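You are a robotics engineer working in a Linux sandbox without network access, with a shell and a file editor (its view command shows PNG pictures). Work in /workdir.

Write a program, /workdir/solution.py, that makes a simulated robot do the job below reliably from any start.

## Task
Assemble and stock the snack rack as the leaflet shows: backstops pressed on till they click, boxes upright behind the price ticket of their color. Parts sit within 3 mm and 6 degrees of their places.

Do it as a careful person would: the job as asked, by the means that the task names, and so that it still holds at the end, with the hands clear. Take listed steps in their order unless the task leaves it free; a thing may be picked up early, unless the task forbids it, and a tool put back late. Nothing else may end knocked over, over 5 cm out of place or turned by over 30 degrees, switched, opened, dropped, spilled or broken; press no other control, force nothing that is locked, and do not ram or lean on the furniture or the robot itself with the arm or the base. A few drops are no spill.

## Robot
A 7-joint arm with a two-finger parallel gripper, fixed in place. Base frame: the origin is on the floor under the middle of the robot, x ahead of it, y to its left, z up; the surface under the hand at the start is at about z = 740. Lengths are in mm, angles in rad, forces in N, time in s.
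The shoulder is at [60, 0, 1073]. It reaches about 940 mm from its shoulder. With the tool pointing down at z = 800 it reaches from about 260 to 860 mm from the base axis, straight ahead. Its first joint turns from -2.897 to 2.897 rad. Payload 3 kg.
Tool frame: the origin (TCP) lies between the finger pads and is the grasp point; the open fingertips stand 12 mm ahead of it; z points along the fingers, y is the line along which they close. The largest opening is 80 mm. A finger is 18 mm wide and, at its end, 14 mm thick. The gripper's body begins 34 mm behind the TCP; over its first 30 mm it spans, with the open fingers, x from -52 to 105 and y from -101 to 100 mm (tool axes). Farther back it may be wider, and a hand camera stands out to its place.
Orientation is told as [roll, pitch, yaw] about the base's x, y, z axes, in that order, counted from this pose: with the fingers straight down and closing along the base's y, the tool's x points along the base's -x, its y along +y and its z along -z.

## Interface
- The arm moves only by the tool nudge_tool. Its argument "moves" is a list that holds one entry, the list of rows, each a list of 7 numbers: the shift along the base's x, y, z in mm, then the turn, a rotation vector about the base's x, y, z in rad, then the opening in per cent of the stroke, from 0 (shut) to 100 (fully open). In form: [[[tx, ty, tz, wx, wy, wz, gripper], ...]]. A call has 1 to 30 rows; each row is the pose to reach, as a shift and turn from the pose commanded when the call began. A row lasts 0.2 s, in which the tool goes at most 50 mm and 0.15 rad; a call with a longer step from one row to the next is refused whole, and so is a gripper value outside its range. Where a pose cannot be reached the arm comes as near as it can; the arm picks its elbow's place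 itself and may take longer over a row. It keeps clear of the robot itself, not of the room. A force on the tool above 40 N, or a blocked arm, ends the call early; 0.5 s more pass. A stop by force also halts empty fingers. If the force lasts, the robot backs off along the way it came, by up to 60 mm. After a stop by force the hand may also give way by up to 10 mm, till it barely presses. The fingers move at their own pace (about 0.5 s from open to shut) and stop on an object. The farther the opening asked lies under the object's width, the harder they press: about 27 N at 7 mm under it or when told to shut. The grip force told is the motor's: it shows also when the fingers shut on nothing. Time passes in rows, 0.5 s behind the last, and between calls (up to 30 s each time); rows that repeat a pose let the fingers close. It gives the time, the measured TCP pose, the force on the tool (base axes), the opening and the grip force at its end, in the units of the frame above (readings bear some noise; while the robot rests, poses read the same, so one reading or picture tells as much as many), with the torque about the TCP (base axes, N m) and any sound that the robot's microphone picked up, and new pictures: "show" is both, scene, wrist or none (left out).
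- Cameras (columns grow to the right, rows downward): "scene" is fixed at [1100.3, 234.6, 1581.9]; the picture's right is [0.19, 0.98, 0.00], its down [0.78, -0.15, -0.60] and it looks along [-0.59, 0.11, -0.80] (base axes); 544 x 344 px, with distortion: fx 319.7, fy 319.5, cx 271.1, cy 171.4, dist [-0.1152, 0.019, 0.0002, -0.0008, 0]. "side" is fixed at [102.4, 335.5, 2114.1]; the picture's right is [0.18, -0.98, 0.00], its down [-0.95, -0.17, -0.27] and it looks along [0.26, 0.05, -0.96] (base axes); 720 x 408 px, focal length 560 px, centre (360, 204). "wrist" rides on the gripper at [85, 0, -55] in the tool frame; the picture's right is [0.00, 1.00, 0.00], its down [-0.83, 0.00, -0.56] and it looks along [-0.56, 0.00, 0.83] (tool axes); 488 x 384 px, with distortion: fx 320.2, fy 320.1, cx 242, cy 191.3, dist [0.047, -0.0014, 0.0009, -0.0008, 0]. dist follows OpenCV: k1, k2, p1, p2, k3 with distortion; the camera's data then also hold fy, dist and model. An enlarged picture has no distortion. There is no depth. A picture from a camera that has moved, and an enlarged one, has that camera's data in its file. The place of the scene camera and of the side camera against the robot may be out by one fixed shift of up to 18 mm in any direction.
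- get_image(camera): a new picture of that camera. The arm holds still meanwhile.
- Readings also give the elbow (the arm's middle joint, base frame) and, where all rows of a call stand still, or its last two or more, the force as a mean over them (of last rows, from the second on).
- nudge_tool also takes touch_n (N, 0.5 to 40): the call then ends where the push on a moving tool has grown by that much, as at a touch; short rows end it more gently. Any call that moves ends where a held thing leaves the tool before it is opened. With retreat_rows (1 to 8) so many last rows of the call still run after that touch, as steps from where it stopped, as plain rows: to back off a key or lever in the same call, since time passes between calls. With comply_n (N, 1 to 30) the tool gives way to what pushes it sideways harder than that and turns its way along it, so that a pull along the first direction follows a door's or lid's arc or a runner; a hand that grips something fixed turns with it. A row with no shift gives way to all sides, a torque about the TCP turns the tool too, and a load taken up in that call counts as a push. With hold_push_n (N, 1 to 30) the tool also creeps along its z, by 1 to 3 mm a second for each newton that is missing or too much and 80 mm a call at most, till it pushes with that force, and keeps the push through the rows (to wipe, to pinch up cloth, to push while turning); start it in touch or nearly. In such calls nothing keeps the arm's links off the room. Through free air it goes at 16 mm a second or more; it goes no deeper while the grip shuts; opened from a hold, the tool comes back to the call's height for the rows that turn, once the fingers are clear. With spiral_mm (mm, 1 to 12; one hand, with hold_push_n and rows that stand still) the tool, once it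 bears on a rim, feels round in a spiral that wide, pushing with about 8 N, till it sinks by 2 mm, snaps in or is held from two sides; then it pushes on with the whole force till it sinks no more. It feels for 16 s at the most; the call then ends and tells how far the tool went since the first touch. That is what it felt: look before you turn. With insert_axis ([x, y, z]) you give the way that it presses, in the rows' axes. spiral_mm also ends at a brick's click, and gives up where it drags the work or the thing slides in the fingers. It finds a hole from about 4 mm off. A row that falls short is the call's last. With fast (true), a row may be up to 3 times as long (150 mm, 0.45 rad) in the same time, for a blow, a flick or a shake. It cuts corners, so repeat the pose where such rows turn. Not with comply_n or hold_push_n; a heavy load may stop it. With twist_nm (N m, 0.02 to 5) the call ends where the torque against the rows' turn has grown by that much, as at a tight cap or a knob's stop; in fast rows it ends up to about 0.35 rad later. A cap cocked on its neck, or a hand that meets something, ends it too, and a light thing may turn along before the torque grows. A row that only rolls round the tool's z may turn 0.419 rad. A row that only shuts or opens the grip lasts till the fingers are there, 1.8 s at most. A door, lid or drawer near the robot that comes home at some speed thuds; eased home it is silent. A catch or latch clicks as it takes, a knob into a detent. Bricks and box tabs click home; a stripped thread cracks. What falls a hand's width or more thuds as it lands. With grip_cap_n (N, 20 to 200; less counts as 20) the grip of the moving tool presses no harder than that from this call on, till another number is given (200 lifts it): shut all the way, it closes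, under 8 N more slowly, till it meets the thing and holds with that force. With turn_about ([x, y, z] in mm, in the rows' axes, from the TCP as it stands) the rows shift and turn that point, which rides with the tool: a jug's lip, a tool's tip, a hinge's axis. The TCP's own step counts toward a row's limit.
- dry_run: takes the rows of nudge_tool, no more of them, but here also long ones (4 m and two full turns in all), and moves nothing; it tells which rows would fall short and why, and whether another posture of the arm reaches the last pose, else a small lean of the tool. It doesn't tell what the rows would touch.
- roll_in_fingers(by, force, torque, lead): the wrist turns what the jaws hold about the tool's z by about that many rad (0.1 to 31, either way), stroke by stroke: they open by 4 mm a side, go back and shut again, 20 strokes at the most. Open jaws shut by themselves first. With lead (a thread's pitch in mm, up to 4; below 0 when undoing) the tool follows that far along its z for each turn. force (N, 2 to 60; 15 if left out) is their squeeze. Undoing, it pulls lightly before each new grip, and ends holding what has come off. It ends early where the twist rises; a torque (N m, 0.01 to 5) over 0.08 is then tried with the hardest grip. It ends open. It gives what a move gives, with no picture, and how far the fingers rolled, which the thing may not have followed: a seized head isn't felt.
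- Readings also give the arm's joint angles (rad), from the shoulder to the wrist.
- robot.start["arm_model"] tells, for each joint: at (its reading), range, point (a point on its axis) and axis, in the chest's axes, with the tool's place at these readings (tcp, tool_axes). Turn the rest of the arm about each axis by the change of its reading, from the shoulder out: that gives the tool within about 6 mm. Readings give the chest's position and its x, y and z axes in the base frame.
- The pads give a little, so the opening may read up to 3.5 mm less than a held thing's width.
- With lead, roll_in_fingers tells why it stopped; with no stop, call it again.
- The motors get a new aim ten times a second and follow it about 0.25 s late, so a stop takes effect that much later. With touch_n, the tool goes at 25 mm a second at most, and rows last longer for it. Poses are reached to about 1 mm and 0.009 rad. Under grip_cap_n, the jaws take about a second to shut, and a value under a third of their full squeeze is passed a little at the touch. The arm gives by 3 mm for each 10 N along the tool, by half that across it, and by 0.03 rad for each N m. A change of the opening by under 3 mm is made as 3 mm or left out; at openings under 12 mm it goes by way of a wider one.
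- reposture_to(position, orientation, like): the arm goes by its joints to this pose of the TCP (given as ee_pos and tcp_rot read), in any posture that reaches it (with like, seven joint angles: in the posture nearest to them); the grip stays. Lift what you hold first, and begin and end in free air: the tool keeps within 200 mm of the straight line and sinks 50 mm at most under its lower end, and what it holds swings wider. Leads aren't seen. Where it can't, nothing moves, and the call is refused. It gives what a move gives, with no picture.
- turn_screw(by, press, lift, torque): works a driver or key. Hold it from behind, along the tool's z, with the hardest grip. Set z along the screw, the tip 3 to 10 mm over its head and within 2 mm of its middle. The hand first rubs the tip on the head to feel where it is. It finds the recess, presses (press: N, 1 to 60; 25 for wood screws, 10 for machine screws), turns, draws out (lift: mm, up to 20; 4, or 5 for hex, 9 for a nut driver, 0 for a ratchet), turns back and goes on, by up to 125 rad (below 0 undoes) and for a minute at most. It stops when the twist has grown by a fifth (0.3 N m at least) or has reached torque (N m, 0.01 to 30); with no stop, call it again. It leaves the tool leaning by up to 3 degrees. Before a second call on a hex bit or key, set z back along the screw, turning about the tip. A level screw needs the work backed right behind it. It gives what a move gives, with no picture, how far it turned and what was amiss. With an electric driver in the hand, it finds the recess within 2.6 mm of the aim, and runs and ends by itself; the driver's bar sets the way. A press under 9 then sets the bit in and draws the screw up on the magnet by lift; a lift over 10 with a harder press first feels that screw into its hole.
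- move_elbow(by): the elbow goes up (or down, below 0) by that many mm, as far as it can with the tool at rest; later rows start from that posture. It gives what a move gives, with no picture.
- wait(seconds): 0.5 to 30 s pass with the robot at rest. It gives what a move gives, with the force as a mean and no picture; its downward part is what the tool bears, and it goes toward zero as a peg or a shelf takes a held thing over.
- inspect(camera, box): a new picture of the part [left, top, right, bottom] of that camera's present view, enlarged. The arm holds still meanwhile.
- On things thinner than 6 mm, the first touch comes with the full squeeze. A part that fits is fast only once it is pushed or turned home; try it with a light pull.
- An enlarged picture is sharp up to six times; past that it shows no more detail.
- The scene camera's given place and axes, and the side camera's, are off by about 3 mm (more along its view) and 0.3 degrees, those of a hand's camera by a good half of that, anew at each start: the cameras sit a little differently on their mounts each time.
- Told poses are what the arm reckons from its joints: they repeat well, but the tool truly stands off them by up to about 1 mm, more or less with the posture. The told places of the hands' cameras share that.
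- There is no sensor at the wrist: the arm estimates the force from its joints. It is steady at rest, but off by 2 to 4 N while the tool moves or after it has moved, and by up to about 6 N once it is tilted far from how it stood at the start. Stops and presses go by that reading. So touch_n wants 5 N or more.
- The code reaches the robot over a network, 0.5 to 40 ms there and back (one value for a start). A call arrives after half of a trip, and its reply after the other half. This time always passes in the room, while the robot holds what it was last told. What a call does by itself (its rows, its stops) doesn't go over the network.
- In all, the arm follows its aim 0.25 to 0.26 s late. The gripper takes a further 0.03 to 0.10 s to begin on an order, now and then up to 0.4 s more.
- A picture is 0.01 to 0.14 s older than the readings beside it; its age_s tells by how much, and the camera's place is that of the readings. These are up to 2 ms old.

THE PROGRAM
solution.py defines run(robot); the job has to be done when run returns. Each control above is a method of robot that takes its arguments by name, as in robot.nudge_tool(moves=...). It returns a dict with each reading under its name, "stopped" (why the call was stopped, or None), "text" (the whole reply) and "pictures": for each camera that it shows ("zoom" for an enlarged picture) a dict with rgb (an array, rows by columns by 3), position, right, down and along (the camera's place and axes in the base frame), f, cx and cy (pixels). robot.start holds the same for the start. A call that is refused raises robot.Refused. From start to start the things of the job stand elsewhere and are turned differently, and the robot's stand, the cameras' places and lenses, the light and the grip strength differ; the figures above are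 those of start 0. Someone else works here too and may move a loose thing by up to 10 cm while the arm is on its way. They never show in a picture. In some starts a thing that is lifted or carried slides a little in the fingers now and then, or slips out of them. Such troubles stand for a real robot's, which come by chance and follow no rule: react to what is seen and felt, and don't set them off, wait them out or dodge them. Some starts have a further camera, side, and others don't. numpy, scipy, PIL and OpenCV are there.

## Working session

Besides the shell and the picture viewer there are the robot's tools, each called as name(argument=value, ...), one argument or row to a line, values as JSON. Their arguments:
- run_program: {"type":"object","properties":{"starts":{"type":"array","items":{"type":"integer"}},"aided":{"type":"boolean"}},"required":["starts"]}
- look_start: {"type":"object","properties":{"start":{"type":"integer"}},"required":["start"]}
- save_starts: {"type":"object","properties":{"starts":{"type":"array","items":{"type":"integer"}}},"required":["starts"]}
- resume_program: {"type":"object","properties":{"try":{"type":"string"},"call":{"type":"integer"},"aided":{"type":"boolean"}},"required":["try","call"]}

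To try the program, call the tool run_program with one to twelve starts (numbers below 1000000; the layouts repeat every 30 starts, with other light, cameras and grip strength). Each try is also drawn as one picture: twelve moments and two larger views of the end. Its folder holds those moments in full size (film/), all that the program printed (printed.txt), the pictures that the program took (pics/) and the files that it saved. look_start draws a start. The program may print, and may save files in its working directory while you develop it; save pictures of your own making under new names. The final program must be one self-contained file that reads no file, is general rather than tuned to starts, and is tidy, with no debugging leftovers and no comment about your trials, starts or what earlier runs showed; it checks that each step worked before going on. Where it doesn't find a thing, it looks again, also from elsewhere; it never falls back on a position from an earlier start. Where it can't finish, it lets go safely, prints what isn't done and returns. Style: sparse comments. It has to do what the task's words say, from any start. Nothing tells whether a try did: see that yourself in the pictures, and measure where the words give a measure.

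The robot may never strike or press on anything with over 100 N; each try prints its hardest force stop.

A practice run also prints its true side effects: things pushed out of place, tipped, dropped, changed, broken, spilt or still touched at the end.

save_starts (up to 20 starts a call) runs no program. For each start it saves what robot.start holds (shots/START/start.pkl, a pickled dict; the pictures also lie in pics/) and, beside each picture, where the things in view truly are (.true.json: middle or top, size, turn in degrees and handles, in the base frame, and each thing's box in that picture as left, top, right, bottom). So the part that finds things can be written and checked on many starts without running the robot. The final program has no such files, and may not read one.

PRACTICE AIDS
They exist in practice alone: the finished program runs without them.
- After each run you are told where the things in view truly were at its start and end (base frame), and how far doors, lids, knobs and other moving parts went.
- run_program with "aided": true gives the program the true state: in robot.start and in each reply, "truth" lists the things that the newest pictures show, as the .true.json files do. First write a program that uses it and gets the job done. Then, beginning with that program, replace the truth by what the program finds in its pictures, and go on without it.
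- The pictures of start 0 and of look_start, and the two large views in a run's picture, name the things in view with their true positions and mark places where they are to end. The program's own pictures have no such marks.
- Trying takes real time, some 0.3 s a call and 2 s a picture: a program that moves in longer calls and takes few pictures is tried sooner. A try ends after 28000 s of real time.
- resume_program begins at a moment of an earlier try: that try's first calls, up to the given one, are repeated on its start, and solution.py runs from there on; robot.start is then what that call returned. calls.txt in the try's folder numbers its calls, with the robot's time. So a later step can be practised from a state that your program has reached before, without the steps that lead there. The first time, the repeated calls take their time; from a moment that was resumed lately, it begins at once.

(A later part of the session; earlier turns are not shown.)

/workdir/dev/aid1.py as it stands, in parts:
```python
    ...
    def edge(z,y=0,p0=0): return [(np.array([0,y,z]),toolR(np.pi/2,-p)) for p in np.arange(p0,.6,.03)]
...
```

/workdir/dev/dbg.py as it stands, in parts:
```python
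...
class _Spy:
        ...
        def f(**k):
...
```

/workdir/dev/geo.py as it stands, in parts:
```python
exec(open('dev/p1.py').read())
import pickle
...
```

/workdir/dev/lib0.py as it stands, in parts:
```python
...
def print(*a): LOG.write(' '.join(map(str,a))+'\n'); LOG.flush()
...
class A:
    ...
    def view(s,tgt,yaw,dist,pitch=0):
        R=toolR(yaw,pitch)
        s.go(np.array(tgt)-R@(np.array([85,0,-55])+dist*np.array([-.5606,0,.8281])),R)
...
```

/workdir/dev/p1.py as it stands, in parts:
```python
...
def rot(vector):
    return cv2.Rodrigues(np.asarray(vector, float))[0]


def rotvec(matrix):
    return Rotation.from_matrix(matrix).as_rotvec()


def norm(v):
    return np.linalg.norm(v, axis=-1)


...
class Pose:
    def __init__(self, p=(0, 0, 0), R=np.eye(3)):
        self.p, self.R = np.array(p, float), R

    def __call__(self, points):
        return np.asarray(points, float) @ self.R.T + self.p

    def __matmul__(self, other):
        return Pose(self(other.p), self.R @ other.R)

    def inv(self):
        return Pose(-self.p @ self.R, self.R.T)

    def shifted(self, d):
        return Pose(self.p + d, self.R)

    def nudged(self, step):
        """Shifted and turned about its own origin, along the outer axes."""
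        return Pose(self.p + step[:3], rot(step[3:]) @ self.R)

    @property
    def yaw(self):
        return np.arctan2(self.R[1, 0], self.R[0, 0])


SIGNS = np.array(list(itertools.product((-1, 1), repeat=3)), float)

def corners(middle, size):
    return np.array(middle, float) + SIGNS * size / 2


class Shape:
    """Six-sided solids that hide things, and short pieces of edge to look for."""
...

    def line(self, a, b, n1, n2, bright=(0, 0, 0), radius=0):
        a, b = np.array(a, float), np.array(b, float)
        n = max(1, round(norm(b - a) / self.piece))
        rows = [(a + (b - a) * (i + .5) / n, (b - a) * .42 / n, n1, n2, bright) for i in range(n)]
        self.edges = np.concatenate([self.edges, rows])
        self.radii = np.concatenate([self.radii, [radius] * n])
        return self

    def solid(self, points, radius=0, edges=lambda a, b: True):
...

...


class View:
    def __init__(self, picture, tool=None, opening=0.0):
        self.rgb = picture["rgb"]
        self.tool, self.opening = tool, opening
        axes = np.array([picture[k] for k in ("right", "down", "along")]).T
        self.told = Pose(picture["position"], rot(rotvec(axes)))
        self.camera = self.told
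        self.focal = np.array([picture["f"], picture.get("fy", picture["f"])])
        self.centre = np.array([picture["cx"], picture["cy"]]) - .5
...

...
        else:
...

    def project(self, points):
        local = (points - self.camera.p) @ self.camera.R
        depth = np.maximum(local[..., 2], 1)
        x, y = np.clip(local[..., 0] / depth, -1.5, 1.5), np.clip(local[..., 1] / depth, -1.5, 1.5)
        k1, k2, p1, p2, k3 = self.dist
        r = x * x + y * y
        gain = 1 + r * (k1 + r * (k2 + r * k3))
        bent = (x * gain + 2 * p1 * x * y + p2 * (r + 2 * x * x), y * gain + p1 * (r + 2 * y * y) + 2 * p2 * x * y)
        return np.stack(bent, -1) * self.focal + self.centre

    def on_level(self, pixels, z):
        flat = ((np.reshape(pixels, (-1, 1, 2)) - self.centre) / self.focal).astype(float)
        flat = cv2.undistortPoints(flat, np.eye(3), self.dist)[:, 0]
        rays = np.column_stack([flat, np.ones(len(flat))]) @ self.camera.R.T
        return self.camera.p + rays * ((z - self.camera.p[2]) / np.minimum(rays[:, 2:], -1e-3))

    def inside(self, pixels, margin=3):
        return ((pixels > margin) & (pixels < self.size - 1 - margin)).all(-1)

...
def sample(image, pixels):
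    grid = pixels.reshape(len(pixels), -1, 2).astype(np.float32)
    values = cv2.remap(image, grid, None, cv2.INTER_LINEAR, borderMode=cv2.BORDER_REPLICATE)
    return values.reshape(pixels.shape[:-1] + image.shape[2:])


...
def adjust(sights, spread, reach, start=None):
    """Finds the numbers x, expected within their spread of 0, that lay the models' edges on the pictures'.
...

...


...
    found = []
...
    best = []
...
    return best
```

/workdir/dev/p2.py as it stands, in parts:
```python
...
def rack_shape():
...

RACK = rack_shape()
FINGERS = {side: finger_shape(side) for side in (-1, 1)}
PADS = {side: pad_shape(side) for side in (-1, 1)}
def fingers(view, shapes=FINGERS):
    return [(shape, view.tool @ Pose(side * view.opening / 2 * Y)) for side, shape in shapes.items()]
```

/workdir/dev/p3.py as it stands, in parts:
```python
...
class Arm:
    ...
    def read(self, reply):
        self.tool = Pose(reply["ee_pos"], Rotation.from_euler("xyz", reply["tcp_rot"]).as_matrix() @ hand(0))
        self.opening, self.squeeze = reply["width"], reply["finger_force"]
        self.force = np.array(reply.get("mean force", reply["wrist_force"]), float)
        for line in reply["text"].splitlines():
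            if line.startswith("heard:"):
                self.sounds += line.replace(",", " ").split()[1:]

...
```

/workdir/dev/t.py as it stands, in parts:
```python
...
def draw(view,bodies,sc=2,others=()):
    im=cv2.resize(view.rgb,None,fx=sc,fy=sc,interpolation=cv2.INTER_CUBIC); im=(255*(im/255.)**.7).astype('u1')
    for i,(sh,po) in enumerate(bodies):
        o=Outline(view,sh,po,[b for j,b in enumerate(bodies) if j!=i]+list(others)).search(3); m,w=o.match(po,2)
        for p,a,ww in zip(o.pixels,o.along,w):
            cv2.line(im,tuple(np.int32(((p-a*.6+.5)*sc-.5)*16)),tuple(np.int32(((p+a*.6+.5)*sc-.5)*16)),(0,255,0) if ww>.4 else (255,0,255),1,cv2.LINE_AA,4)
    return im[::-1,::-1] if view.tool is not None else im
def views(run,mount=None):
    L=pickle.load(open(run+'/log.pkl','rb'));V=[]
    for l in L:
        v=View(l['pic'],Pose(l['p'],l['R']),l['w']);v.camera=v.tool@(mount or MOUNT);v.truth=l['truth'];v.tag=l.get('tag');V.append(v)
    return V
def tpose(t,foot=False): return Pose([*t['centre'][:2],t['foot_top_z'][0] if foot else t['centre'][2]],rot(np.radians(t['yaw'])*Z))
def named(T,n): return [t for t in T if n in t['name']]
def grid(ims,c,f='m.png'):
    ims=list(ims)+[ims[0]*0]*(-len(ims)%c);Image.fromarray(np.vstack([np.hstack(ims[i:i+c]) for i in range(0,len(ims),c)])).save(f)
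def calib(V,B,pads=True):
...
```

```bash
cd /workdir
python3 - <<'E'
s=open('dev/p1.py').read()
s=s.replace('''    def project(self, points):''','''    def tint(self, colour):
        """How far each pixel has the colour, from 0 to 1."""
        smooth = cv2.GaussianBlur(self.rgb.astype(np.float32) / 255, (0, 0), .7)
        hue, saturation, value = cv2.split(cv2.cvtColor(smooth, cv2.COLOR_RGB2HSV))
        value = value / np.median(value)
        if colour in HUES:
            middle, width, least = HUES[colour]
            terms = (width - abs((hue - middle + 180) % 360 - 180)) / 4, (saturation - least) / .12
        elif colour == "white":
            terms = (.2 - saturation) / .1, (value * (1 - 2 * saturation) - .85) / .5
        elif colour == "black":
            terms = (.5 - value) / .3, 1
        else:
            terms = (.26 - saturation) / .15, (1.15 - value) / .2
        return np.clip(np.minimum(*terms) + .5, 0, 1)

    def project(self, points):''')
s=s.replace('''class View:''','''# Middle hue, its width and the least saturation.
HUES = {"red": (358, 13, .4), "green": (145, 28, .25), "blue": (227, 13, .42), "yellow": (48, 12, .66)}


class View:''')
s+='''

def contrast(view, tint, shape, R, places, gap):
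    """For each place of the shape: how much more of the tint lies just inside its outline than outside."""
    middle, _, n1, n2, _ = (shape.edges[shape.outer] @ R.T).transpose(1, 0, 2)
    points = places[:, None] + middle
    to_eye = view.camera.p - points
    rim = ((to_eye * n1).sum(2) > 0) ^ ((to_eye * n2).sum(2) > 0)
    inner, outer = view.project(points - (n1 + n2) * min(gap, 1.5)), view.project(points + (n1 + n2) * (gap + 1))
    rim &= view.inside(outer)
    return ((sample(tint, inner) - sample(tint, outer)) * rim).sum(1) / (rim.sum(1) + .04 * len(middle))


def spot(view, shape, colour, marks, attitudes, near, radius, count):
    """The likeliest poses of a shape that has one of the attitudes, and the colour at its marks."""
    tint = view.tint(colour)
    step = 2.5 * norm(near - view.camera.p) / view.focal[0] + norm(marks[0] - marks[-1]) / 150
    wide = cv2.dilate(tint, np.ones((5, 5)))
    pixels = np.argwhere(wide[::2, ::2] > .5)[:, ::-1] * 2.
    tint = cv2.GaussianBlur(tint, (0, 0), 1)
    found = []
    for attitude in attitudes if len(pixels) else []:
        anchor = attitude(marks[0])
        places = view.on_level(pixels, anchor[2]) - anchor + attitude.p
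        places = places[norm((places - near)[:, :2]) < radius]
        places = places[np.unique(np.round(places / step) @ (1, 1e4, 0), return_index=True)[1]]
        if len(places):
            places = places[sample(wide, view.project(places[:, None] + marks @ attitude.R.T)).min(1) > .4]
        if len(places):
            scores = contrast(view, tint, shape, attitude.R, places, step * .6)
            found += [(scores[i], Pose(places[i], attitude.R)) for i in np.argsort(-scores)[:40]]
    best = []
    for _, pose in sorted(found, key=lambda f: -f[0]):
        if len(best) < count and all(norm(pose(marks) - other(marks)).max() > 4 * step for other in best):
            best.append(pose)
    return best
'''
s=s.replace('''    def line(self, a, b''','''    @property
    def outer(self):
        pieces = np.flatnonzero((self.edges[:, 2] != self.edges[:, 3]).any(1))
        return pieces[::1 + len(pieces) // 100]

    def line(self, a, b''')
open('dev/p1.py','w').write(s)
E
cat > dev/p2b.py <<'E'


class Kind:
    """A sort of part, with its origin under its middle. Plates stand in slots that hide their lower edge."""

    def __init__(self, name, colour, size, radius=0.0):
        self.name, self.colour, self.size = name, colour, np.array(size, float)
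        self.height, self.plate = size[2], min(size) < 5
        self.length = X if size[0] > size[1] else Y
        block = corners(self.height / 2 * Z, size)
        self.shape, self.standing = Shape(5), Shape(5)
        top = (self.height - 1.5) * Z
        if name == "backstop":
            self.shape.solid(corners((0, 0, 7), (34, 24, 14)))
            block, top = corners((0, -9.5, 39), (34, 5, 50)), top - 9.5 * Y
        self.shape.solid(block, radius)
        self.marks = top + np.outer((0, -.35, .35), self.length * size)
        if self.plate:
            block[::2, 2] = SLOT_DEPTH
            self.standing.solid(block, radius, lambda a, b: a[2] + b[2] > 2 * SLOT_DEPTH)
        else:
            self.standing = self.shape


DIVIDER = Kind("divider", "white", (3, 110, 58), .9)
FENCE = Kind("fence", "black", (233, 4, 52), .9)
BACKSTOP = Kind("backstop", "yellow", (34, 24, 64), 1.5)
BOXES = {colour: Kind("box", colour, (58, 28, 100)) for colour in LANES}
TICKETS = {colour: Kind("ticket", colour, (50, 2.6, 36)) for colour in LANES}
E
cat >> dev/t.py <<'E'
KINDS={'lane divider':DIVIDER,'front fence':FENCE,'backstop':BACKSTOP,'box of raisins':BOXES['red'],'box of mints':BOXES['green'],'box of almonds':BOXES['blue'],**{c+' price ticket':TICKETS[c] for c in LANES}}
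E
cat > dev/t2.py <<'E'
exec(open('dev/t.py').read())
C=pickle.load(open('dev/cal.pkl','rb'))
RES={}
for r in C:
    V=views(r,Pose(*C[r][:2]));B=Pose(*C[r][2:])
    for n,k in KINDS.items():
        v=V[7 if k.plate else 6];near=B((320,-20,0) if k.plate else (-310,0,0));t0=time.time()
        T=[tpose(t,1) for t in named(v.truth,n)]
        st=min(.12,8/max(k.size[:2]))
        att=[B@Pose(4*Z,rot(a*Z)) for a in np.arange(-.7,.7,st)]
        for p in spot(v,k.standing,k.colour,k.marks,att,near,260,len(T)+3):
            x,q=adjust(lambda x:[(v,k.standing,p.nudged(x),fingers(v))],[3,3,.3,.01,.01,.1],4);p=p.nudged(x)
            c=contrast(v,v.tint(k.colour),k.standing,p.R,p.p[None],1.5)[0]
            t=min(T,key=lambda t:norm(t.p-p.p));e=norm(t(k.marks)-p(k.marks)).max()
            RES.setdefault(n,[]).append((e,q[0],c,time.time()-t0))
for n,a in RES.items():
    a=np.array(a);g=a[:,0]<6
    print(n,g.sum(),'err',a[g,0].mean().round(1),a[g,0].max().round(1),'q',a[g,1].min().round(2),'c',a[g,2].min().round(2),'qc',np.sort(a[g,1]*a[g,2])[:3],'| false',np.sort(a[~g,1]*a[~g,2])[-3:],'far',np.sort((a[:,1]*a[:,2])[a[:,0]>35])[-3:],'t',a[:,3].max().round(1))
E
python3 dev/t2.py
```

```text
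lane divider 13 err 2.0 4.1 q 0.84 c 0.51 qc [0.45 0.47 0.61] | false [0.55 0.56 0.57] far [0.25] t 0.2
front fence 7 err 2.9 4.7 q 0.81 c 0.75 qc [0.62 0.66 0.67] | false [0.45 0.46 0.51] far [0.31 0.32 0.35] t 0.2
backstop 24 err 1.0 1.9 q 0.8 c 0.45 qc [0.37 0.4  0.41] | false [0.23 0.25 0.28] far [] t 0.1
box of raisins 16 err 1.4 4.1 q 0.77 c 0.27 qc [0.21 0.21 0.24] | false [0.16 0.17 0.2 ] far [] t 0.1
box of mints 15 err 1.8 5.5 q 0.53 c 0.13 qc [0.1 0.1 0.1] | false [0.1  0.1  0.11] far [] t 0.1
box of almonds 15 err 1.6 4.8 q 0.65 c 0.16 qc [0.13 0.15 0.15] | false [0.11 0.12 0.12] far [] t 0.1
red price ticket 8 err 2.4 5.9 q 0.55 c 0.57 qc [0.31 0.4  0.43] | false [0.32 0.32 0.36] far [] t 0.0
green price ticket 8 err 1.7 2.4 q 0.63 c 0.82 qc [0.52 0.57 0.58] | false [0.15 0.17 0.18] far [] t 0.0
blue price ticket 6 err 1.9 4.1 q 0.65 c 0.67 qc [0.44 0.53 0.59] | false [0.37 0.4  0.43] far [-0.02] t 0.0
```

```bash
cd /workdir; cat > dev/t3.py <<'E'
exec(open('dev/t.py').read())
C=pickle.load(open('dev/cal.pkl','rb'));ims=[]
for r in list(C)[1:3]+list(C)[5:6]:
    V=views(r,Pose(*C[r][:2]))
    for i in (6,7):
        v=V[i];m=sum(v.tint(c)[...,None]*np.array(k) for c,k in dict(red=(255,0,0),green=(0,255,0),blue=(0,0,255),yellow=(255,255,0),white=(255,255,255),black=(200,0,200)).items())
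        ims+=[draw(v,[(KINDS[t['name']].standing,tpose(t,1)) for t in v.truth if t['name'] in KINDS],1,fingers(v))[40:,60:440],np.clip(m,0,255).astype('u1')[::-1,::-1][40:,60:440]]
grid(ims,4)
E
python3 dev/t3.py
```

```text
(no output)
```

View /workdir/m.png

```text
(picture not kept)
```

```bash
cd /workdir; cat > dev/p2b.py <<'E'


class Kind:
    """A sort of part, with its origin under its middle. The patch is what shows its colour from above."""

    def __init__(self, name, colour, size, radius=0.0):
        self.name, self.colour, self.size = name, colour, np.array(size, float)
        self.height, self.plate = size[2], min(size) < 5
        self.length = X if size[0] > size[1] else Y
        self.shape = self.standing = self.patch = Shape(5)
        self.top, block = self.height * Z, corners(self.height / 2 * Z, size)
        if name == "backstop":
            self.shape.solid(corners((0, 0, 7), (34, 24, 14)))
            self.top, block = self.top - 9.5 * Y, corners((0, -9.5, 39), (34, 5, 50))
        self.shape.solid(block, radius)
        self.marks = self.top - 1.5 * Z + np.outer((0, -.35, .35), self.length * size)
        if self.plate:
            block[::2, 2] = SLOT_DEPTH
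            self.standing = Shape(5).solid(block, radius, lambda a, b: a[2] + b[2] > 2 * SLOT_DEPTH)
            self.patch = Shape(3).solid(block, radius)
        elif name == "box":
            self.patch = Shape(4).solid(corners(self.top - Z, (*size[:2], 2)))


DIVIDER = Kind("divider", "white", (3, 110, 58), .9)
FENCE = Kind("fence", "black", (233, 4, 52), .9)
BACKSTOP = Kind("backstop", "yellow", (34, 24, 64), 1.5)
BOXES = {colour: Kind("box", colour, (58, 28, 100)) for colour in LANES}
TICKETS = {colour: Kind("ticket", colour, (50, 2.6, 36)) for colour in LANES}
E
cat > dev/t2.py <<'E'
exec(open('dev/t.py').read())
C=pickle.load(open('dev/cal.pkl','rb'))
RES={}
for r in C:
    V=views(r,Pose(*C[r][:2]));B=Pose(*C[r][2:])
    for n,k in KINDS.items():
        v=V[7 if k.plate else 6];near=B((320,-20,0) if k.plate else (-310,0,0));t0=time.time()
        T=[tpose(t,1) for t in named(v.truth,n)]
        st=min(.12,8/max(k.size[:2]))
        att=[B@Pose(4*Z,rot(a*Z)) for a in np.arange(-.7,.7,st)]
        F=[]
        for p in spot(v,k.patch,k.colour,k.marks,att,near,260,len(T)*2+3):
            x,q=adjust(lambda x:[(v,k.standing,p.nudged(x),fingers(v))],[3,3,.3,.01,.01,.1],4);p=p.nudged(x)
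            c=contrast(v,v.tint(k.colour),k.patch,p.R,p.p[None],1.5)[0]
            F.append((q[0]*c,q[0],c,p))
        keep=[]
        for f in sorted(F,key=lambda f:-f[0]):
            if all(norm(f[3].p-o[3].p)>28 for o in keep): keep.append(f)
        for i,(s,q,c,p) in enumerate(keep):
            t=min(T,key=lambda t:norm(t.p-p.p));e=norm(t(k.marks)-p(k.marks)).max()
            RES.setdefault(n,[]).append((e,q,c,i<len(T)))
            if i<len(T) and e>4: print(r,n,t.inv()(p.p),round(p.yaw-t.yaw,2),round(q,2),round(c,2))
for n,a in RES.items():
    a=np.array(a);g=a[:,3]>0
    print(n,g.sum(),'err',a[g,0].mean().round(1),a[g,0].max().round(1),'q',a[g,1].min().round(2),'c',a[g,2].min().round(2),'qc',np.sort(a[g,1]*a[g,2])[:3],'| false',np.sort(a[~g,1]*a[~g,2])[-3:])
# rack
M=np.array([(0,0,12),(-80,25,12),(80,25,12),(-105,-60,12),(105,-60,12)],float)
for r in C:
  for i in (0,6,7):
    V=views(r);B=Pose(*C[r][2:]);v=V[i];t0=time.time();yaw=np.arctan2(*-v.tool.R[1::-1,0])
    att=[Pose(740*Z,rot((yaw-np.pi/2+a)*Z)) for a in np.arange(-1,1,.06)];out=[]
    for p in spot(v,RACK,'grey',M,att,v.on_level(v.centre,740)[0],450,3):
        x,q=adjust(lambda x:[(v,RACK,p.nudged(x),fingers(v))],[8,8,3,.005,.005,.06],6);p=p.nudged(x)
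        out.append(np.array([norm(p.p-B.p),q[0],contrast(v,v.tint('grey'),RACK,p.R,p.p[None],3)[0]]))
    print(r,i,*out,round(time.time()-t0,1))
E
python3 dev/t2.py
```

```text
runs/007_start10 lane divider [  0.97 -15.76   1.11] 0.01 0.83 0.6
runs/007_start10 box of raisins [ 2.17 -2.65  1.03] -0.02 0.83 0.62
runs/007_start10 box of almonds [ 3.18 -1.71  1.  ] -0.02 0.82 0.47
runs/007_start10 blue price ticket [-3.89  0.21  1.1 ] 0.02 0.7 0.78
runs/007_start11 blue price ticket [-6.76  0.56 -0.35] -0.01 0.7 0.72
runs/007_start13 lane divider [ -0.44 -48.74  -0.1 ] -0.0 0.58 0.44
runs/007_start13 front fence [ 1.18 -2.14 -0.18] 0.03 0.81 0.48
runs/007_start15 front fence [ 0.3   6.73 -0.69] -0.0 0.84 0.34
runs/007_start23 lane divider [ 0.9   5.08 -0.33] -0.0 0.86 0.82
runs/007_start23 blue price ticket [-7.51  1.5  -0.34] -0.0 0.63 0.67
lane divider 16 err 5.9 48.7 q 0.58 c 0.44 qc [0.26 0.44 0.49] | false [0.15 0.23 0.3 ]
front fence 8 err 3.4 6.8 q 0.81 c 0.34 qc [0.29 0.39 0.39] | false [0.21 0.24 0.26]
backstop 24 err 1.0 1.9 q 0.8 c 0.45 qc [0.37 0.4  0.41] | false []
box of raisins 16 err 1.3 4.2 q 0.77 c 0.62 qc [0.49 0.51 0.52] | false []
box of mints 16 err 1.4 3.4 q 0.72 c 0.47 qc [0.36 0.47 0.49] | false []
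box of almonds 16 err 1.4 4.7 q 0.81 c 0.47 qc [0.39 0.45 0.47] | false []
red price ticket 8 err 1.9 3.1 q 0.63 c 0.55 qc [0.35 0.37 0.38] | false []
green price ticket 8 err 1.7 2.4 q 0.64 c 0.66 qc [0.42 0.48 0.49] | false []
blue price ticket 8 err 3.0 7.7 q 0.63 c 0.67 qc [0.42 0.5  0.52] | false [0.07]
runs/007_start10 0 [6.86 0.69 0.52] [297.78   0.24   0.36] [323.94   0.26   0.34] 0.5
runs/007_start10 6 [25.55  0.43  0.33] [6.04 0.5  0.34] [758.8    0.01   0.26] 0.2
runs/007_start10 7 [374.91   0.19   0.43] [307.58   0.21   0.3 ] [335.32   0.18   0.31] 0.8
runs/007_start11 0 [3.76 0.62 0.5 ] [285.19   0.22   0.13] [309.01   0.24   0.16] 0.6
runs/007_start11 6 [45.31  0.22  0.29] [43.55  0.17  0.22] [2.39 0.67 0.25] 0.5
runs/007_start11 7 [350.44   0.18   0.33] [4.02 0.68 0.31] [402.46   0.25   0.17] 1.0
runs/007_start13 0 [1.56 0.7  0.55] [20.87  0.34  0.27] [314.52   0.17   0.28] 0.5
runs/007_start13 6 [365.18   0.22   0.24] [16.    0.51  0.23] [737.2    0.01   0.24] 0.4
runs/007_start13 7 [349.27   0.21   0.32] [303.7    0.24   0.25] [320.64   0.2    0.28] 0.7
runs/007_start15 0 [4.37 0.64 0.59] [339.24   0.26   0.15] [303.11   0.22   0.27] 0.5
runs/007_start15 6 [742.4    0.01   0.26] [752.34   0.     0.27] [20.26  0.4   0.18] 0.4
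runs/007_start15 7 [310.87   0.2    0.22] [380.72   0.19   0.41] [310.02   0.18   0.29] 1.0
runs/007_start22 0 [0.73 0.61 0.48] [290.33   0.24   0.21] [323.75   0.28   0.24] 0.7
runs/007_start22 6 [741.47   0.12   0.28] [735.34   0.14   0.14] [751.98   0.11   0.37] 0.4
runs/007_start22 7 [352.88   0.19   0.41] [1.83 0.61 0.35] [289.58   0.2    0.23] 1.1
runs/007_start23 0 [2.97 0.66 0.56] [312.55   0.3    0.21] [18.95  0.4   0.28] 0.6
runs/007_start23 6 [400.88   0.4    0.42] [397.96   0.34   0.36] [384.3    0.29   0.36] 0.4
runs/007_start23 7 [310.15   0.18   0.34] [386.8    0.16   0.35] [337.31   0.17   0.14] 0.8
runs/007_start25 0 [3.22 0.6  0.59] [308.58   0.24   0.13] [338.13   0.26   0.15] 0.5
runs/007_start25 6 [739.53   0.03   0.23] [312.92   0.04   0.3 ] [17.72  0.41  0.22] 0.3
runs/007_start25 7 [373.65   0.18   0.39] [373.37   0.14   0.3 ] [312.58   0.18   0.23] 0.8
runs/007_start48 0 [0.74 0.7  0.55] [7.66 0.57 0.32] [11.65  0.44  0.37] 0.5
runs/007_start48 6 [734.4    0.05   0.25] [760.04   0.02   0.31] [743.4    0.03   0.31] 0.4
runs/007_start48 7 [385.87   0.16   0.32] [316.87   0.23   0.24] [349.76   0.23   0.19] 1.0
```

```bash
cd /workdir; python3 - <<'E'
s=open('dev/p1.py').read()
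s=s.replace('"blue": (227, 13, .42)','"blue": (227, 13, .38)')
i=s.index('def contrast(')
s=s[:i]+'''def refine(view, shape, pose, spread, others, reach, pivot=(0, 0, 0)):
    """Fits one shape, free by spread (shifts, then turns about the pivot) along its own axes."""
    def placed(x):
        return pose @ Pose(pivot).nudged(x) @ Pose(pivot).inv()

    x, (agreement,) = adjust(lambda x: [(view, shape, placed(x), others)], spread, reach)
    return placed(x), agreement


def contrast(view, tint, shape, R, places, gap=1.5):
    """For each place of the shape: how much more of the tint lies just inside its outline than outside."""
    middle, _, n1, n2, _ = (shape.edges[shape.outer] @ R.T).transpose(1, 0, 2)
    points = np.reshape(places, (-1, 1, 3)) + middle
    to_eye = view.camera.p - points
    rim = ((to_eye * n1).sum(2) > 0) ^ ((to_eye * n2).sum(2) > 0)
    inner, outer = view.project(points - (n1 + n2) * 1.2), view.project(points + (n1 + n2) * (gap + 1))
    rim &= view.inside(outer)
    return ((sample(tint, inner) - sample(tint, outer)) * rim).sum(1) / (rim.sum(1) + .04 * len(middle))


def spot(view, tint, shape, marks, attitudes, radius, count):
    """The likeliest poses of a shape, shifted level from one of the attitudes, with the tint at its marks."""
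    near = attitudes[0].p
    step = max(2, 2.5 * norm(near - view.camera.p) / view.focal[0]) + norm(marks[0] - marks[-1]) / 150
    blur = .45 * step * view.focal[0] / norm(near - view.camera.p)
    wide, tint = cv2.dilate(tint, np.ones((5, 5))), cv2.GaussianBlur(tint, (0, 0), blur)
    pixels = np.argwhere(wide[::2, ::2] > .5)[:, ::-1] * 2.
    found = []
    for attitude in attitudes if len(pixels) else []:
        anchor = attitude(marks[0])
        places = view.on_level(pixels, anchor[2]) - anchor + attitude.p
        places = places[norm((places - near)[:, :2]) < radius]
        places = places[np.unique(np.round(places / step) @ (1, 1e4, 0), return_index=True)[1]][:30000]
        if len(places):
            places = places[sample(wide, view.project(places[:, None] + marks @ attitude.R.T)).min(1) > .4]
        if len(places):
            scores = contrast(view, tint, shape, attitude.R, places, step)
            found += [(scores[i], Pose(places[i], attitude.R)) for i in np.argsort(-scores)[:40]]
    best = []
    for _, pose in sorted(found, key=lambda f: -f[0]):
        if len(best) < count and all(norm(pose(marks) - other(marks)).max() > 4 * step for other in best):
            best.append(pose)
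    return best


def find(view, model, attitudes, radius, others, count=1):
    """Separate sightings of a model as (score, pose), the best first."""
    tint, found = view.tint(model.colour), []
    for pose in spot(view, tint, model.patch, model.marks, attitudes, radius, 2 * count + 3):
        pose, _ = refine(view, model.standing, pose, (4, 4, .5, .01, .01, .08), others, 6)
        places = pose(np.outer(np.arange(-30, 31), model.length))
        pose = Pose(places[contrast(view, tint, model.patch, pose.R, places).argmax()], pose.R)
        pose, agreement = refine(view, model.standing, pose, (3, 3, 1, .01, .01, .03), others, 6)
        found.append((agreement * np.sqrt(max(contrast(view, tint, model.patch, pose.R, pose.p)[0], 0)), pose))
    separate = []
    for score, pose in sorted(found, key=lambda f: -f[0]):
        if all(norm(pose.p - other.p) > max(25, .45 * model.size.max()) for _, other in separate):
            separate.append((score, pose))
    return separate[:count]
'''
open('dev/p1.py','w').write(s)
s=open('dev/p2.py').read()
s=s.replace('RACK = rack_shape()\n','''class Base:
    colour, size, length = "grey", np.array([252, 170, 81]), X
    shape = standing = patch = rack_shape()
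    marks = np.array([(0, 0, 12), (-80, 25, 12), (80, 25, 12), (-105, -60, 12), (105, -60, 12)], float)


''')
open('dev/p2.py','w').write(s)
E
echo 'RACK=Base.shape' >> dev/t.py
cat > dev/t2.py <<'E'
exec(open('dev/t.py').read())
C=pickle.load(open('dev/cal.pkl','rb'))
RES={}
def att(P,sw,k): st=min(.12,8/max(k.size[:2])); return [P@Pose(R=rot(a*Z)) for a in np.arange(-sw,sw,st)]
for r in C:
    V=views(r,Pose(*C[r][:2]));B=Pose(*C[r][2:])
    for n,k in KINDS.items():
        v=V[7 if k.plate else 6];t0=time.time()
        T=[tpose(t,1) for t in named(v.truth,n)]
        for i,(s,p) in enumerate(find(v,k,att(B@Pose((320,-20,4) if k.plate else (-310,0,4)),.7,k),260,fingers(v),len(T)+1)):
            t=min(T,key=lambda t:norm(t.p-p.p));e=norm(t(k.marks)-p(k.marks)).max()
            RES.setdefault(n,[]).append((e,s,i<len(T),time.time()-t0))
            if i<len(T) and e>5: print(r,n,t.inv()(p.p),round(p.yaw-t.yaw,2),round(s,2))
for n,a in RES.items():
    a=np.array(a);g=a[:,2]>0
    print(n,g.sum(),'err',a[g,0].mean().round(1),a[g,0].max().round(1),np.sort(a[g,1])[:3],'| false',np.sort(a[~g,1])[-3:],a[:,3].max().round(1))
V=views('runs/005_start3');M,B,x,q=calib([V[3],V[7],V[11]],tpose(named(V[3].truth,'base')[0],1));print(x,np.array(q))
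for v in views('runs/005_start3',M):
    if v.tag.startswith(('pre','after')):
        n=v.tag.split(' ',1)[1];k=KINDS[n];t=min([tpose(t,1) for t in named(v.truth,n)],key=lambda t:norm(t.p-v.tool.p))
        print(v.tag,*[(round(float(s),2),t.inv()(p(k.top))-k.top,rotvec(t.R.T@p.R)*57.3) for s,p in find(v,k,att(t,.2,k),25,fingers(v),1)])
E
python3 dev/t2.py | sed 's/array//g'
```

```text
runs/007_start13 front fence [  4.29 -11.12  -0.07] 0.0 0.47
runs/007_start15 front fence [ 0.33  6.72 -0.75] -0.0 0.5
runs/007_start22 red price ticket [-5.73  0.73 -0.71] 0.0 0.45
lane divider 16 err 1.8 4.3 [0.37 0.66 0.71] | false [0.17 0.18 0.24] 0.2
front fence 8 err 4.7 12.2 [0.45 0.47 0.5 ] | false [0.17] 0.3
backstop 24 err 1.0 1.8 [0.5  0.55 0.57] | false [] 0.1
box of raisins 16 err 1.7 3.6 [0.63 0.64 0.65] | false [] 0.1
box of mints 16 err 1.9 3.2 [0.48 0.57 0.59] | false [] 0.1
box of almonds 16 err 1.5 3.9 [0.54 0.59 0.61] | false [] 0.1
red price ticket 8 err 2.4 5.8 [0.42 0.45 0.47] | false [0.12] 0.0
green price ticket 8 err 1.7 2.4 [0.49 0.55 0.56] | false [0.17 0.19 0.2 ] 0.1
blue price ticket 8 err 1.6 3.9 [0.5  0.57 0.59] | false [0.04 0.11 0.15] 0.1
[ 0.68 -0.38  1.25  0.    0.    0.01  1.51  0.05 -0.59  0.    0.   -0.  ] [0.73 0.69 0.75 0.69 0.71 0.74 0.85 0.71 0.34]
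pre lane divider (0.58, ([0.59, 8.75, 0.3 ]), ([ 0.04,  0.03, -0.09]))
after lane divider (0.63, ([ 1.73,  6.97, -0.06]), ([ 0.07, -0.68,  0.05]))
pre lane divider (0.51, ([ 0.92, 38.57,  0.16]), ([ 0.18, -0.41,  0.12]))
after lane divider (0.79, ([-0.35,  7.68,  0.03]), ([ 0.06,  0.29, -0.2 ]))
pre backstop (0.59, ([ 0.29,  1.94, -1.16]), ([-0.04, -0.08, -4.94]))
after backstop (0.69, ([ 0.06,  2.  , -1.04]), ([ 0.02,  0.09, -2.02]))
pre backstop (0.66, ([ 1.11,  2.54, -1.56]), ([ 0.1 ,  0.16, -1.33]))
after backstop (0.57, ([ 0.67,  1.89, -1.03]), ([ 0.07,  0.04, -4.03]))
pre backstop (0.67, ([ 0.54,  2.35, -1.7 ]), ([-0.05,  0.08, -1.38]))
after backstop (0.67, ([ 0.66,  1.57, -0.86]), ([-0.21,  0.18, -0.48]))
pre front fence (0.43, ([-8.7 , -0.19, -0.09]), ([-0.24, -0.08, -0.3 ]))
after front fence (0.34, ([2.48, 0.76, 0.05]), ([0.13, 0.04, 0.03]))
pre box of raisins (0.76, ([ 0.68,  2.62, -2.69]), ([-0.25,  0.19, -0.1 ]))
after box of raisins (0.61, ([ 0.09,  2.4 , -2.37]), ([-0.29,  0.05, -0.54]))
pre box of mints (0.84, ([ 0.32,  3.45, -2.52]), ([-0.29, -0.09, -0.24]))
after box of mints (0.62, ([ 1.22,  2.16, -2.41]), ([-0.21,  0.6 , -0.6 ]))
pre box of almonds (0.73, ([ 0.56,  2.09, -1.98]), ([0.39, 0.14, 0.14]))
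after box of almonds (0.74, ([ 0.73,  2.12, -2.27]), ([ 0.37,  0.15, -0.24]))
pre box of raisins (0.71, ([ 1.26,  3.22, -2.93]), ([-0.31,  0.09, -0.01]))
after box of raisins (0.5, ([ 0.15,  1.94, -1.79]), ([-0.16, -0.19, -0.19]))
pre box of mints (0.72, ([ 1.17,  3.13, -2.78]), ([-0.31,  0.04, -0.36]))
after box of mints (0.64, ([ 1.1 ,  2.48, -2.1 ]), ([-0.13, -0.35, -0.68]))
pre box of almonds (0.79, ([ 0.91,  2.42, -2.37]), ([ 0.21,  0.02, -0.12]))
after box of almonds (0.73, ([ 0.8 ,  1.68, -2.06]), ([ 1.01, -0.15, -0.25]))
pre blue price ticket (0.86, ([ 0.03,  1.24, -0.89]), ([ 0.02, -0.13, -0.83]))
after blue price ticket (0.83, ([ 0.91,  1.07, -0.02]), ([-0.03, -0.01, -0.37]))
pre red price ticket (0.82, ([ 0.7 ,  0.98, -0.93]), ([ 0.14, -0.05, -0.67]))
after red price ticket (0.52, ([-3.77,  0.23, -0.  ]), ([-0.01, -0.03, -0.63]))
pre green price ticket (0.81, ([ 0.15,  1.65, -0.71]), ([ 0.12, -0.11, -0.74]))
after green price ticket (0.44, ([ 0.54, -0.28, -0.22]), ([ 0.07, -0.17, -0.81]))
```

```bash
cd /workdir; python3 - <<'E'
s=open('dev/p2b.py').read()
s=s.replace('''            self.patch = Shape(3).solid(block, radius)''','''            self.patch = self.standing if colour == "black" else Shape(3).solid(block, radius)''').replace('58), .9)','58), .7)').replace('52), .9)','52), .7)')
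open('dev/p2b.py','w').write(s)
E
cat > dev/t3.py <<'E'
exec(open('dev/t.py').read())
def att(P,sw,k): st=min(.12,8/max(k.size[:2])); return [P@Pose(R=rot(a*Z)) for a in np.arange(-sw,sw,st)]
V=views('runs/004_start1');M,B,x,q=calib([V[i] for i in (0,6,12,14,16)],tpose(named(V[0].truth,'base')[0],1));print(x,np.array(q[-5:]))
V=views('runs/004_start1',M);ims=[]
for n,idx in (('backstop',(21,23,25,27)),('red price ticket',(29,31))):
    k=KINDS[n];T=named(V[idx[0]-1].truth,n);t=tpose(T[len(T)//2],1)
    for i in idx:
        p,q=refine(V[i],k.standing,t,(2,2,2,.01,.01,.02),[],12);print(t.inv()(p.p),q);ims.append(draw(V[i],[(k.standing,p)],1))
V=views('runs/005_start3')
for i in (8,15):
    v=V[i];k=BACKSTOP;t=min([tpose(t,1) for t in named(v.truth,'backs')],key=lambda t:norm(t.p-v.tool.p));s,p=find(v,k,att(t,.2,k),25,fingers(v),1)[0]
    ims.append(draw(v,[(k.standing,p)],3)[300:684,488:976])
grid([i[:,60:428] for i in ims],4)
E
python3 dev/t3.py
```

```text
[-1.71 -1.59  1.6  -0.   -0.   -0.   -0.5   1.85 -0.47  0.    0.    0.  ] [0.6  0.85 0.8  0.73 0.78]
[-1.71  1.07 -1.94] 0.7033098503406351
[-2.49 -0.7  -0.29] 0.8277332040404456
[-1.29  0.03  0.68] 0.7311718645079531
[-1.17 -0.56 -1.13] 0.677586786471626
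[-1.05  1.14 -2.53] 0.6143013880741188
[ 0.14 -0.17 -0.15] 0.357348395890241Traceback (most recent call last):
  File "/workdir/dev/t3.py", line 13, in <module>
    grid([i[:,60:428] for i in ims],4)
    ~~~~^^^^^^^^^^^^^^^^^^^^^^^^^^^^^^
  File "<string>", line 21, in grid
    return _nx.concatenate(arrs, 1, dtype=dtype, casting=casting)
           ~~~~~~~~~~~~~~~^^^^^^^^^^^^^^^^^^^^^^^^^^^^^^^^^^^^^^^
ValueError: all the input array dimensions except for the concatenation axis must match exactly, but along dimension 0, the array at index 0 has size 385 and the array at index 2 has size 384
```

View /workdir/m.png

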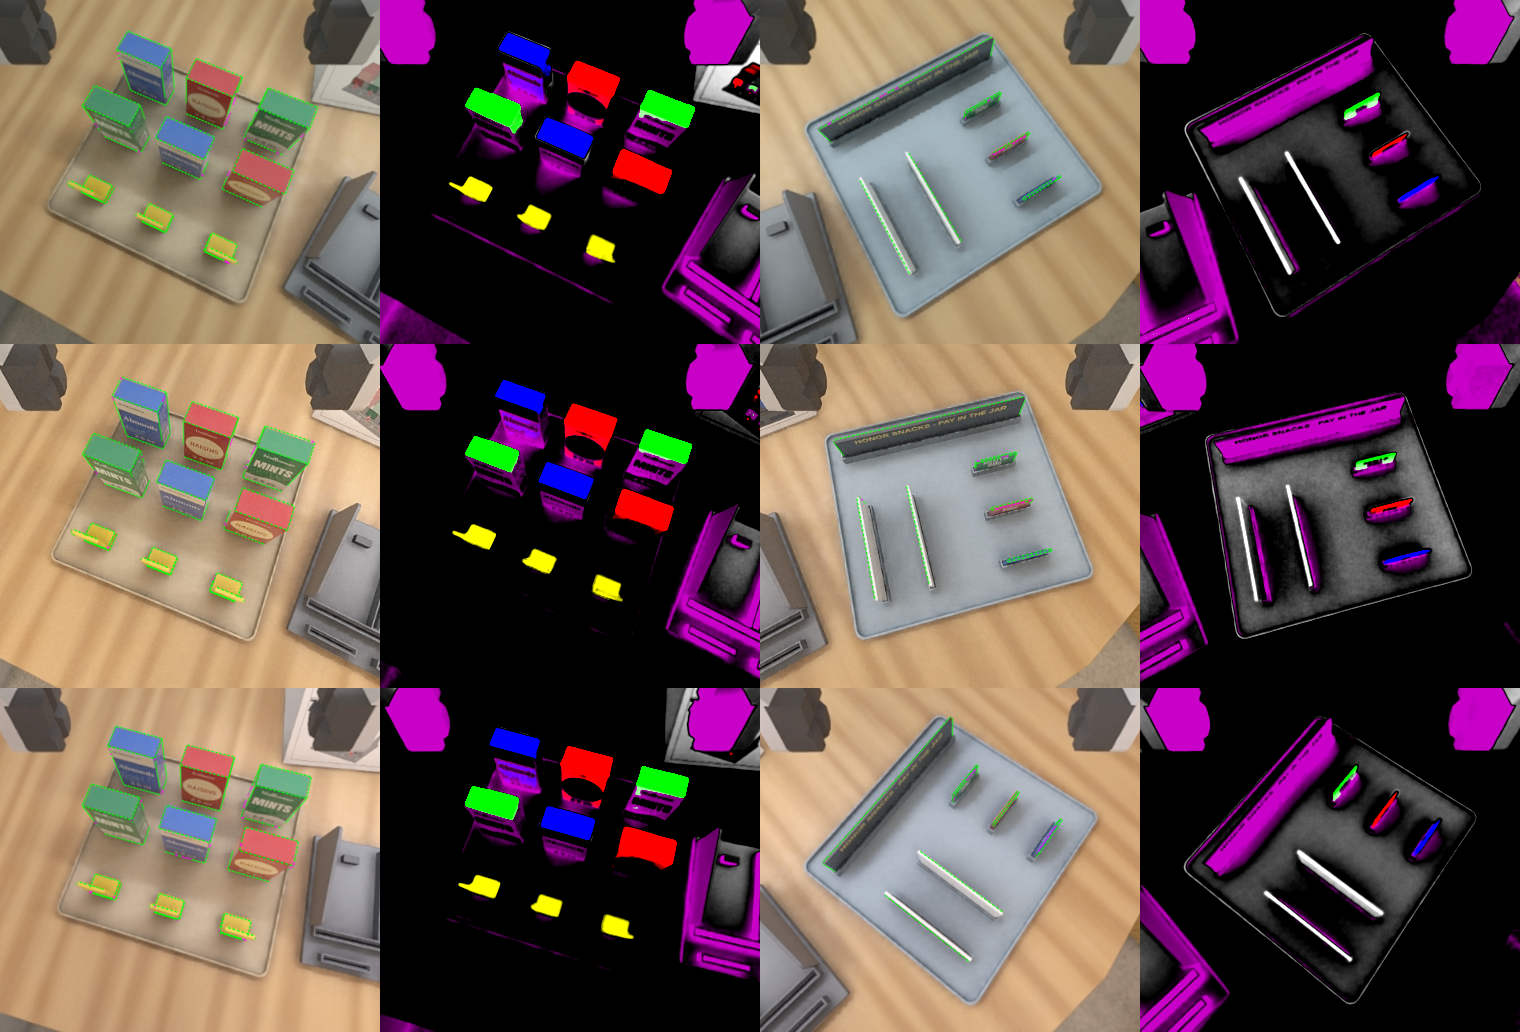

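```bash
cd /workdir; sed -i 's/i\[:,60:428\]/i[:380,60:428]/' dev/t3.py; python3 dev/t3.py >/dev/null && echo ok
```

```text
ok
```

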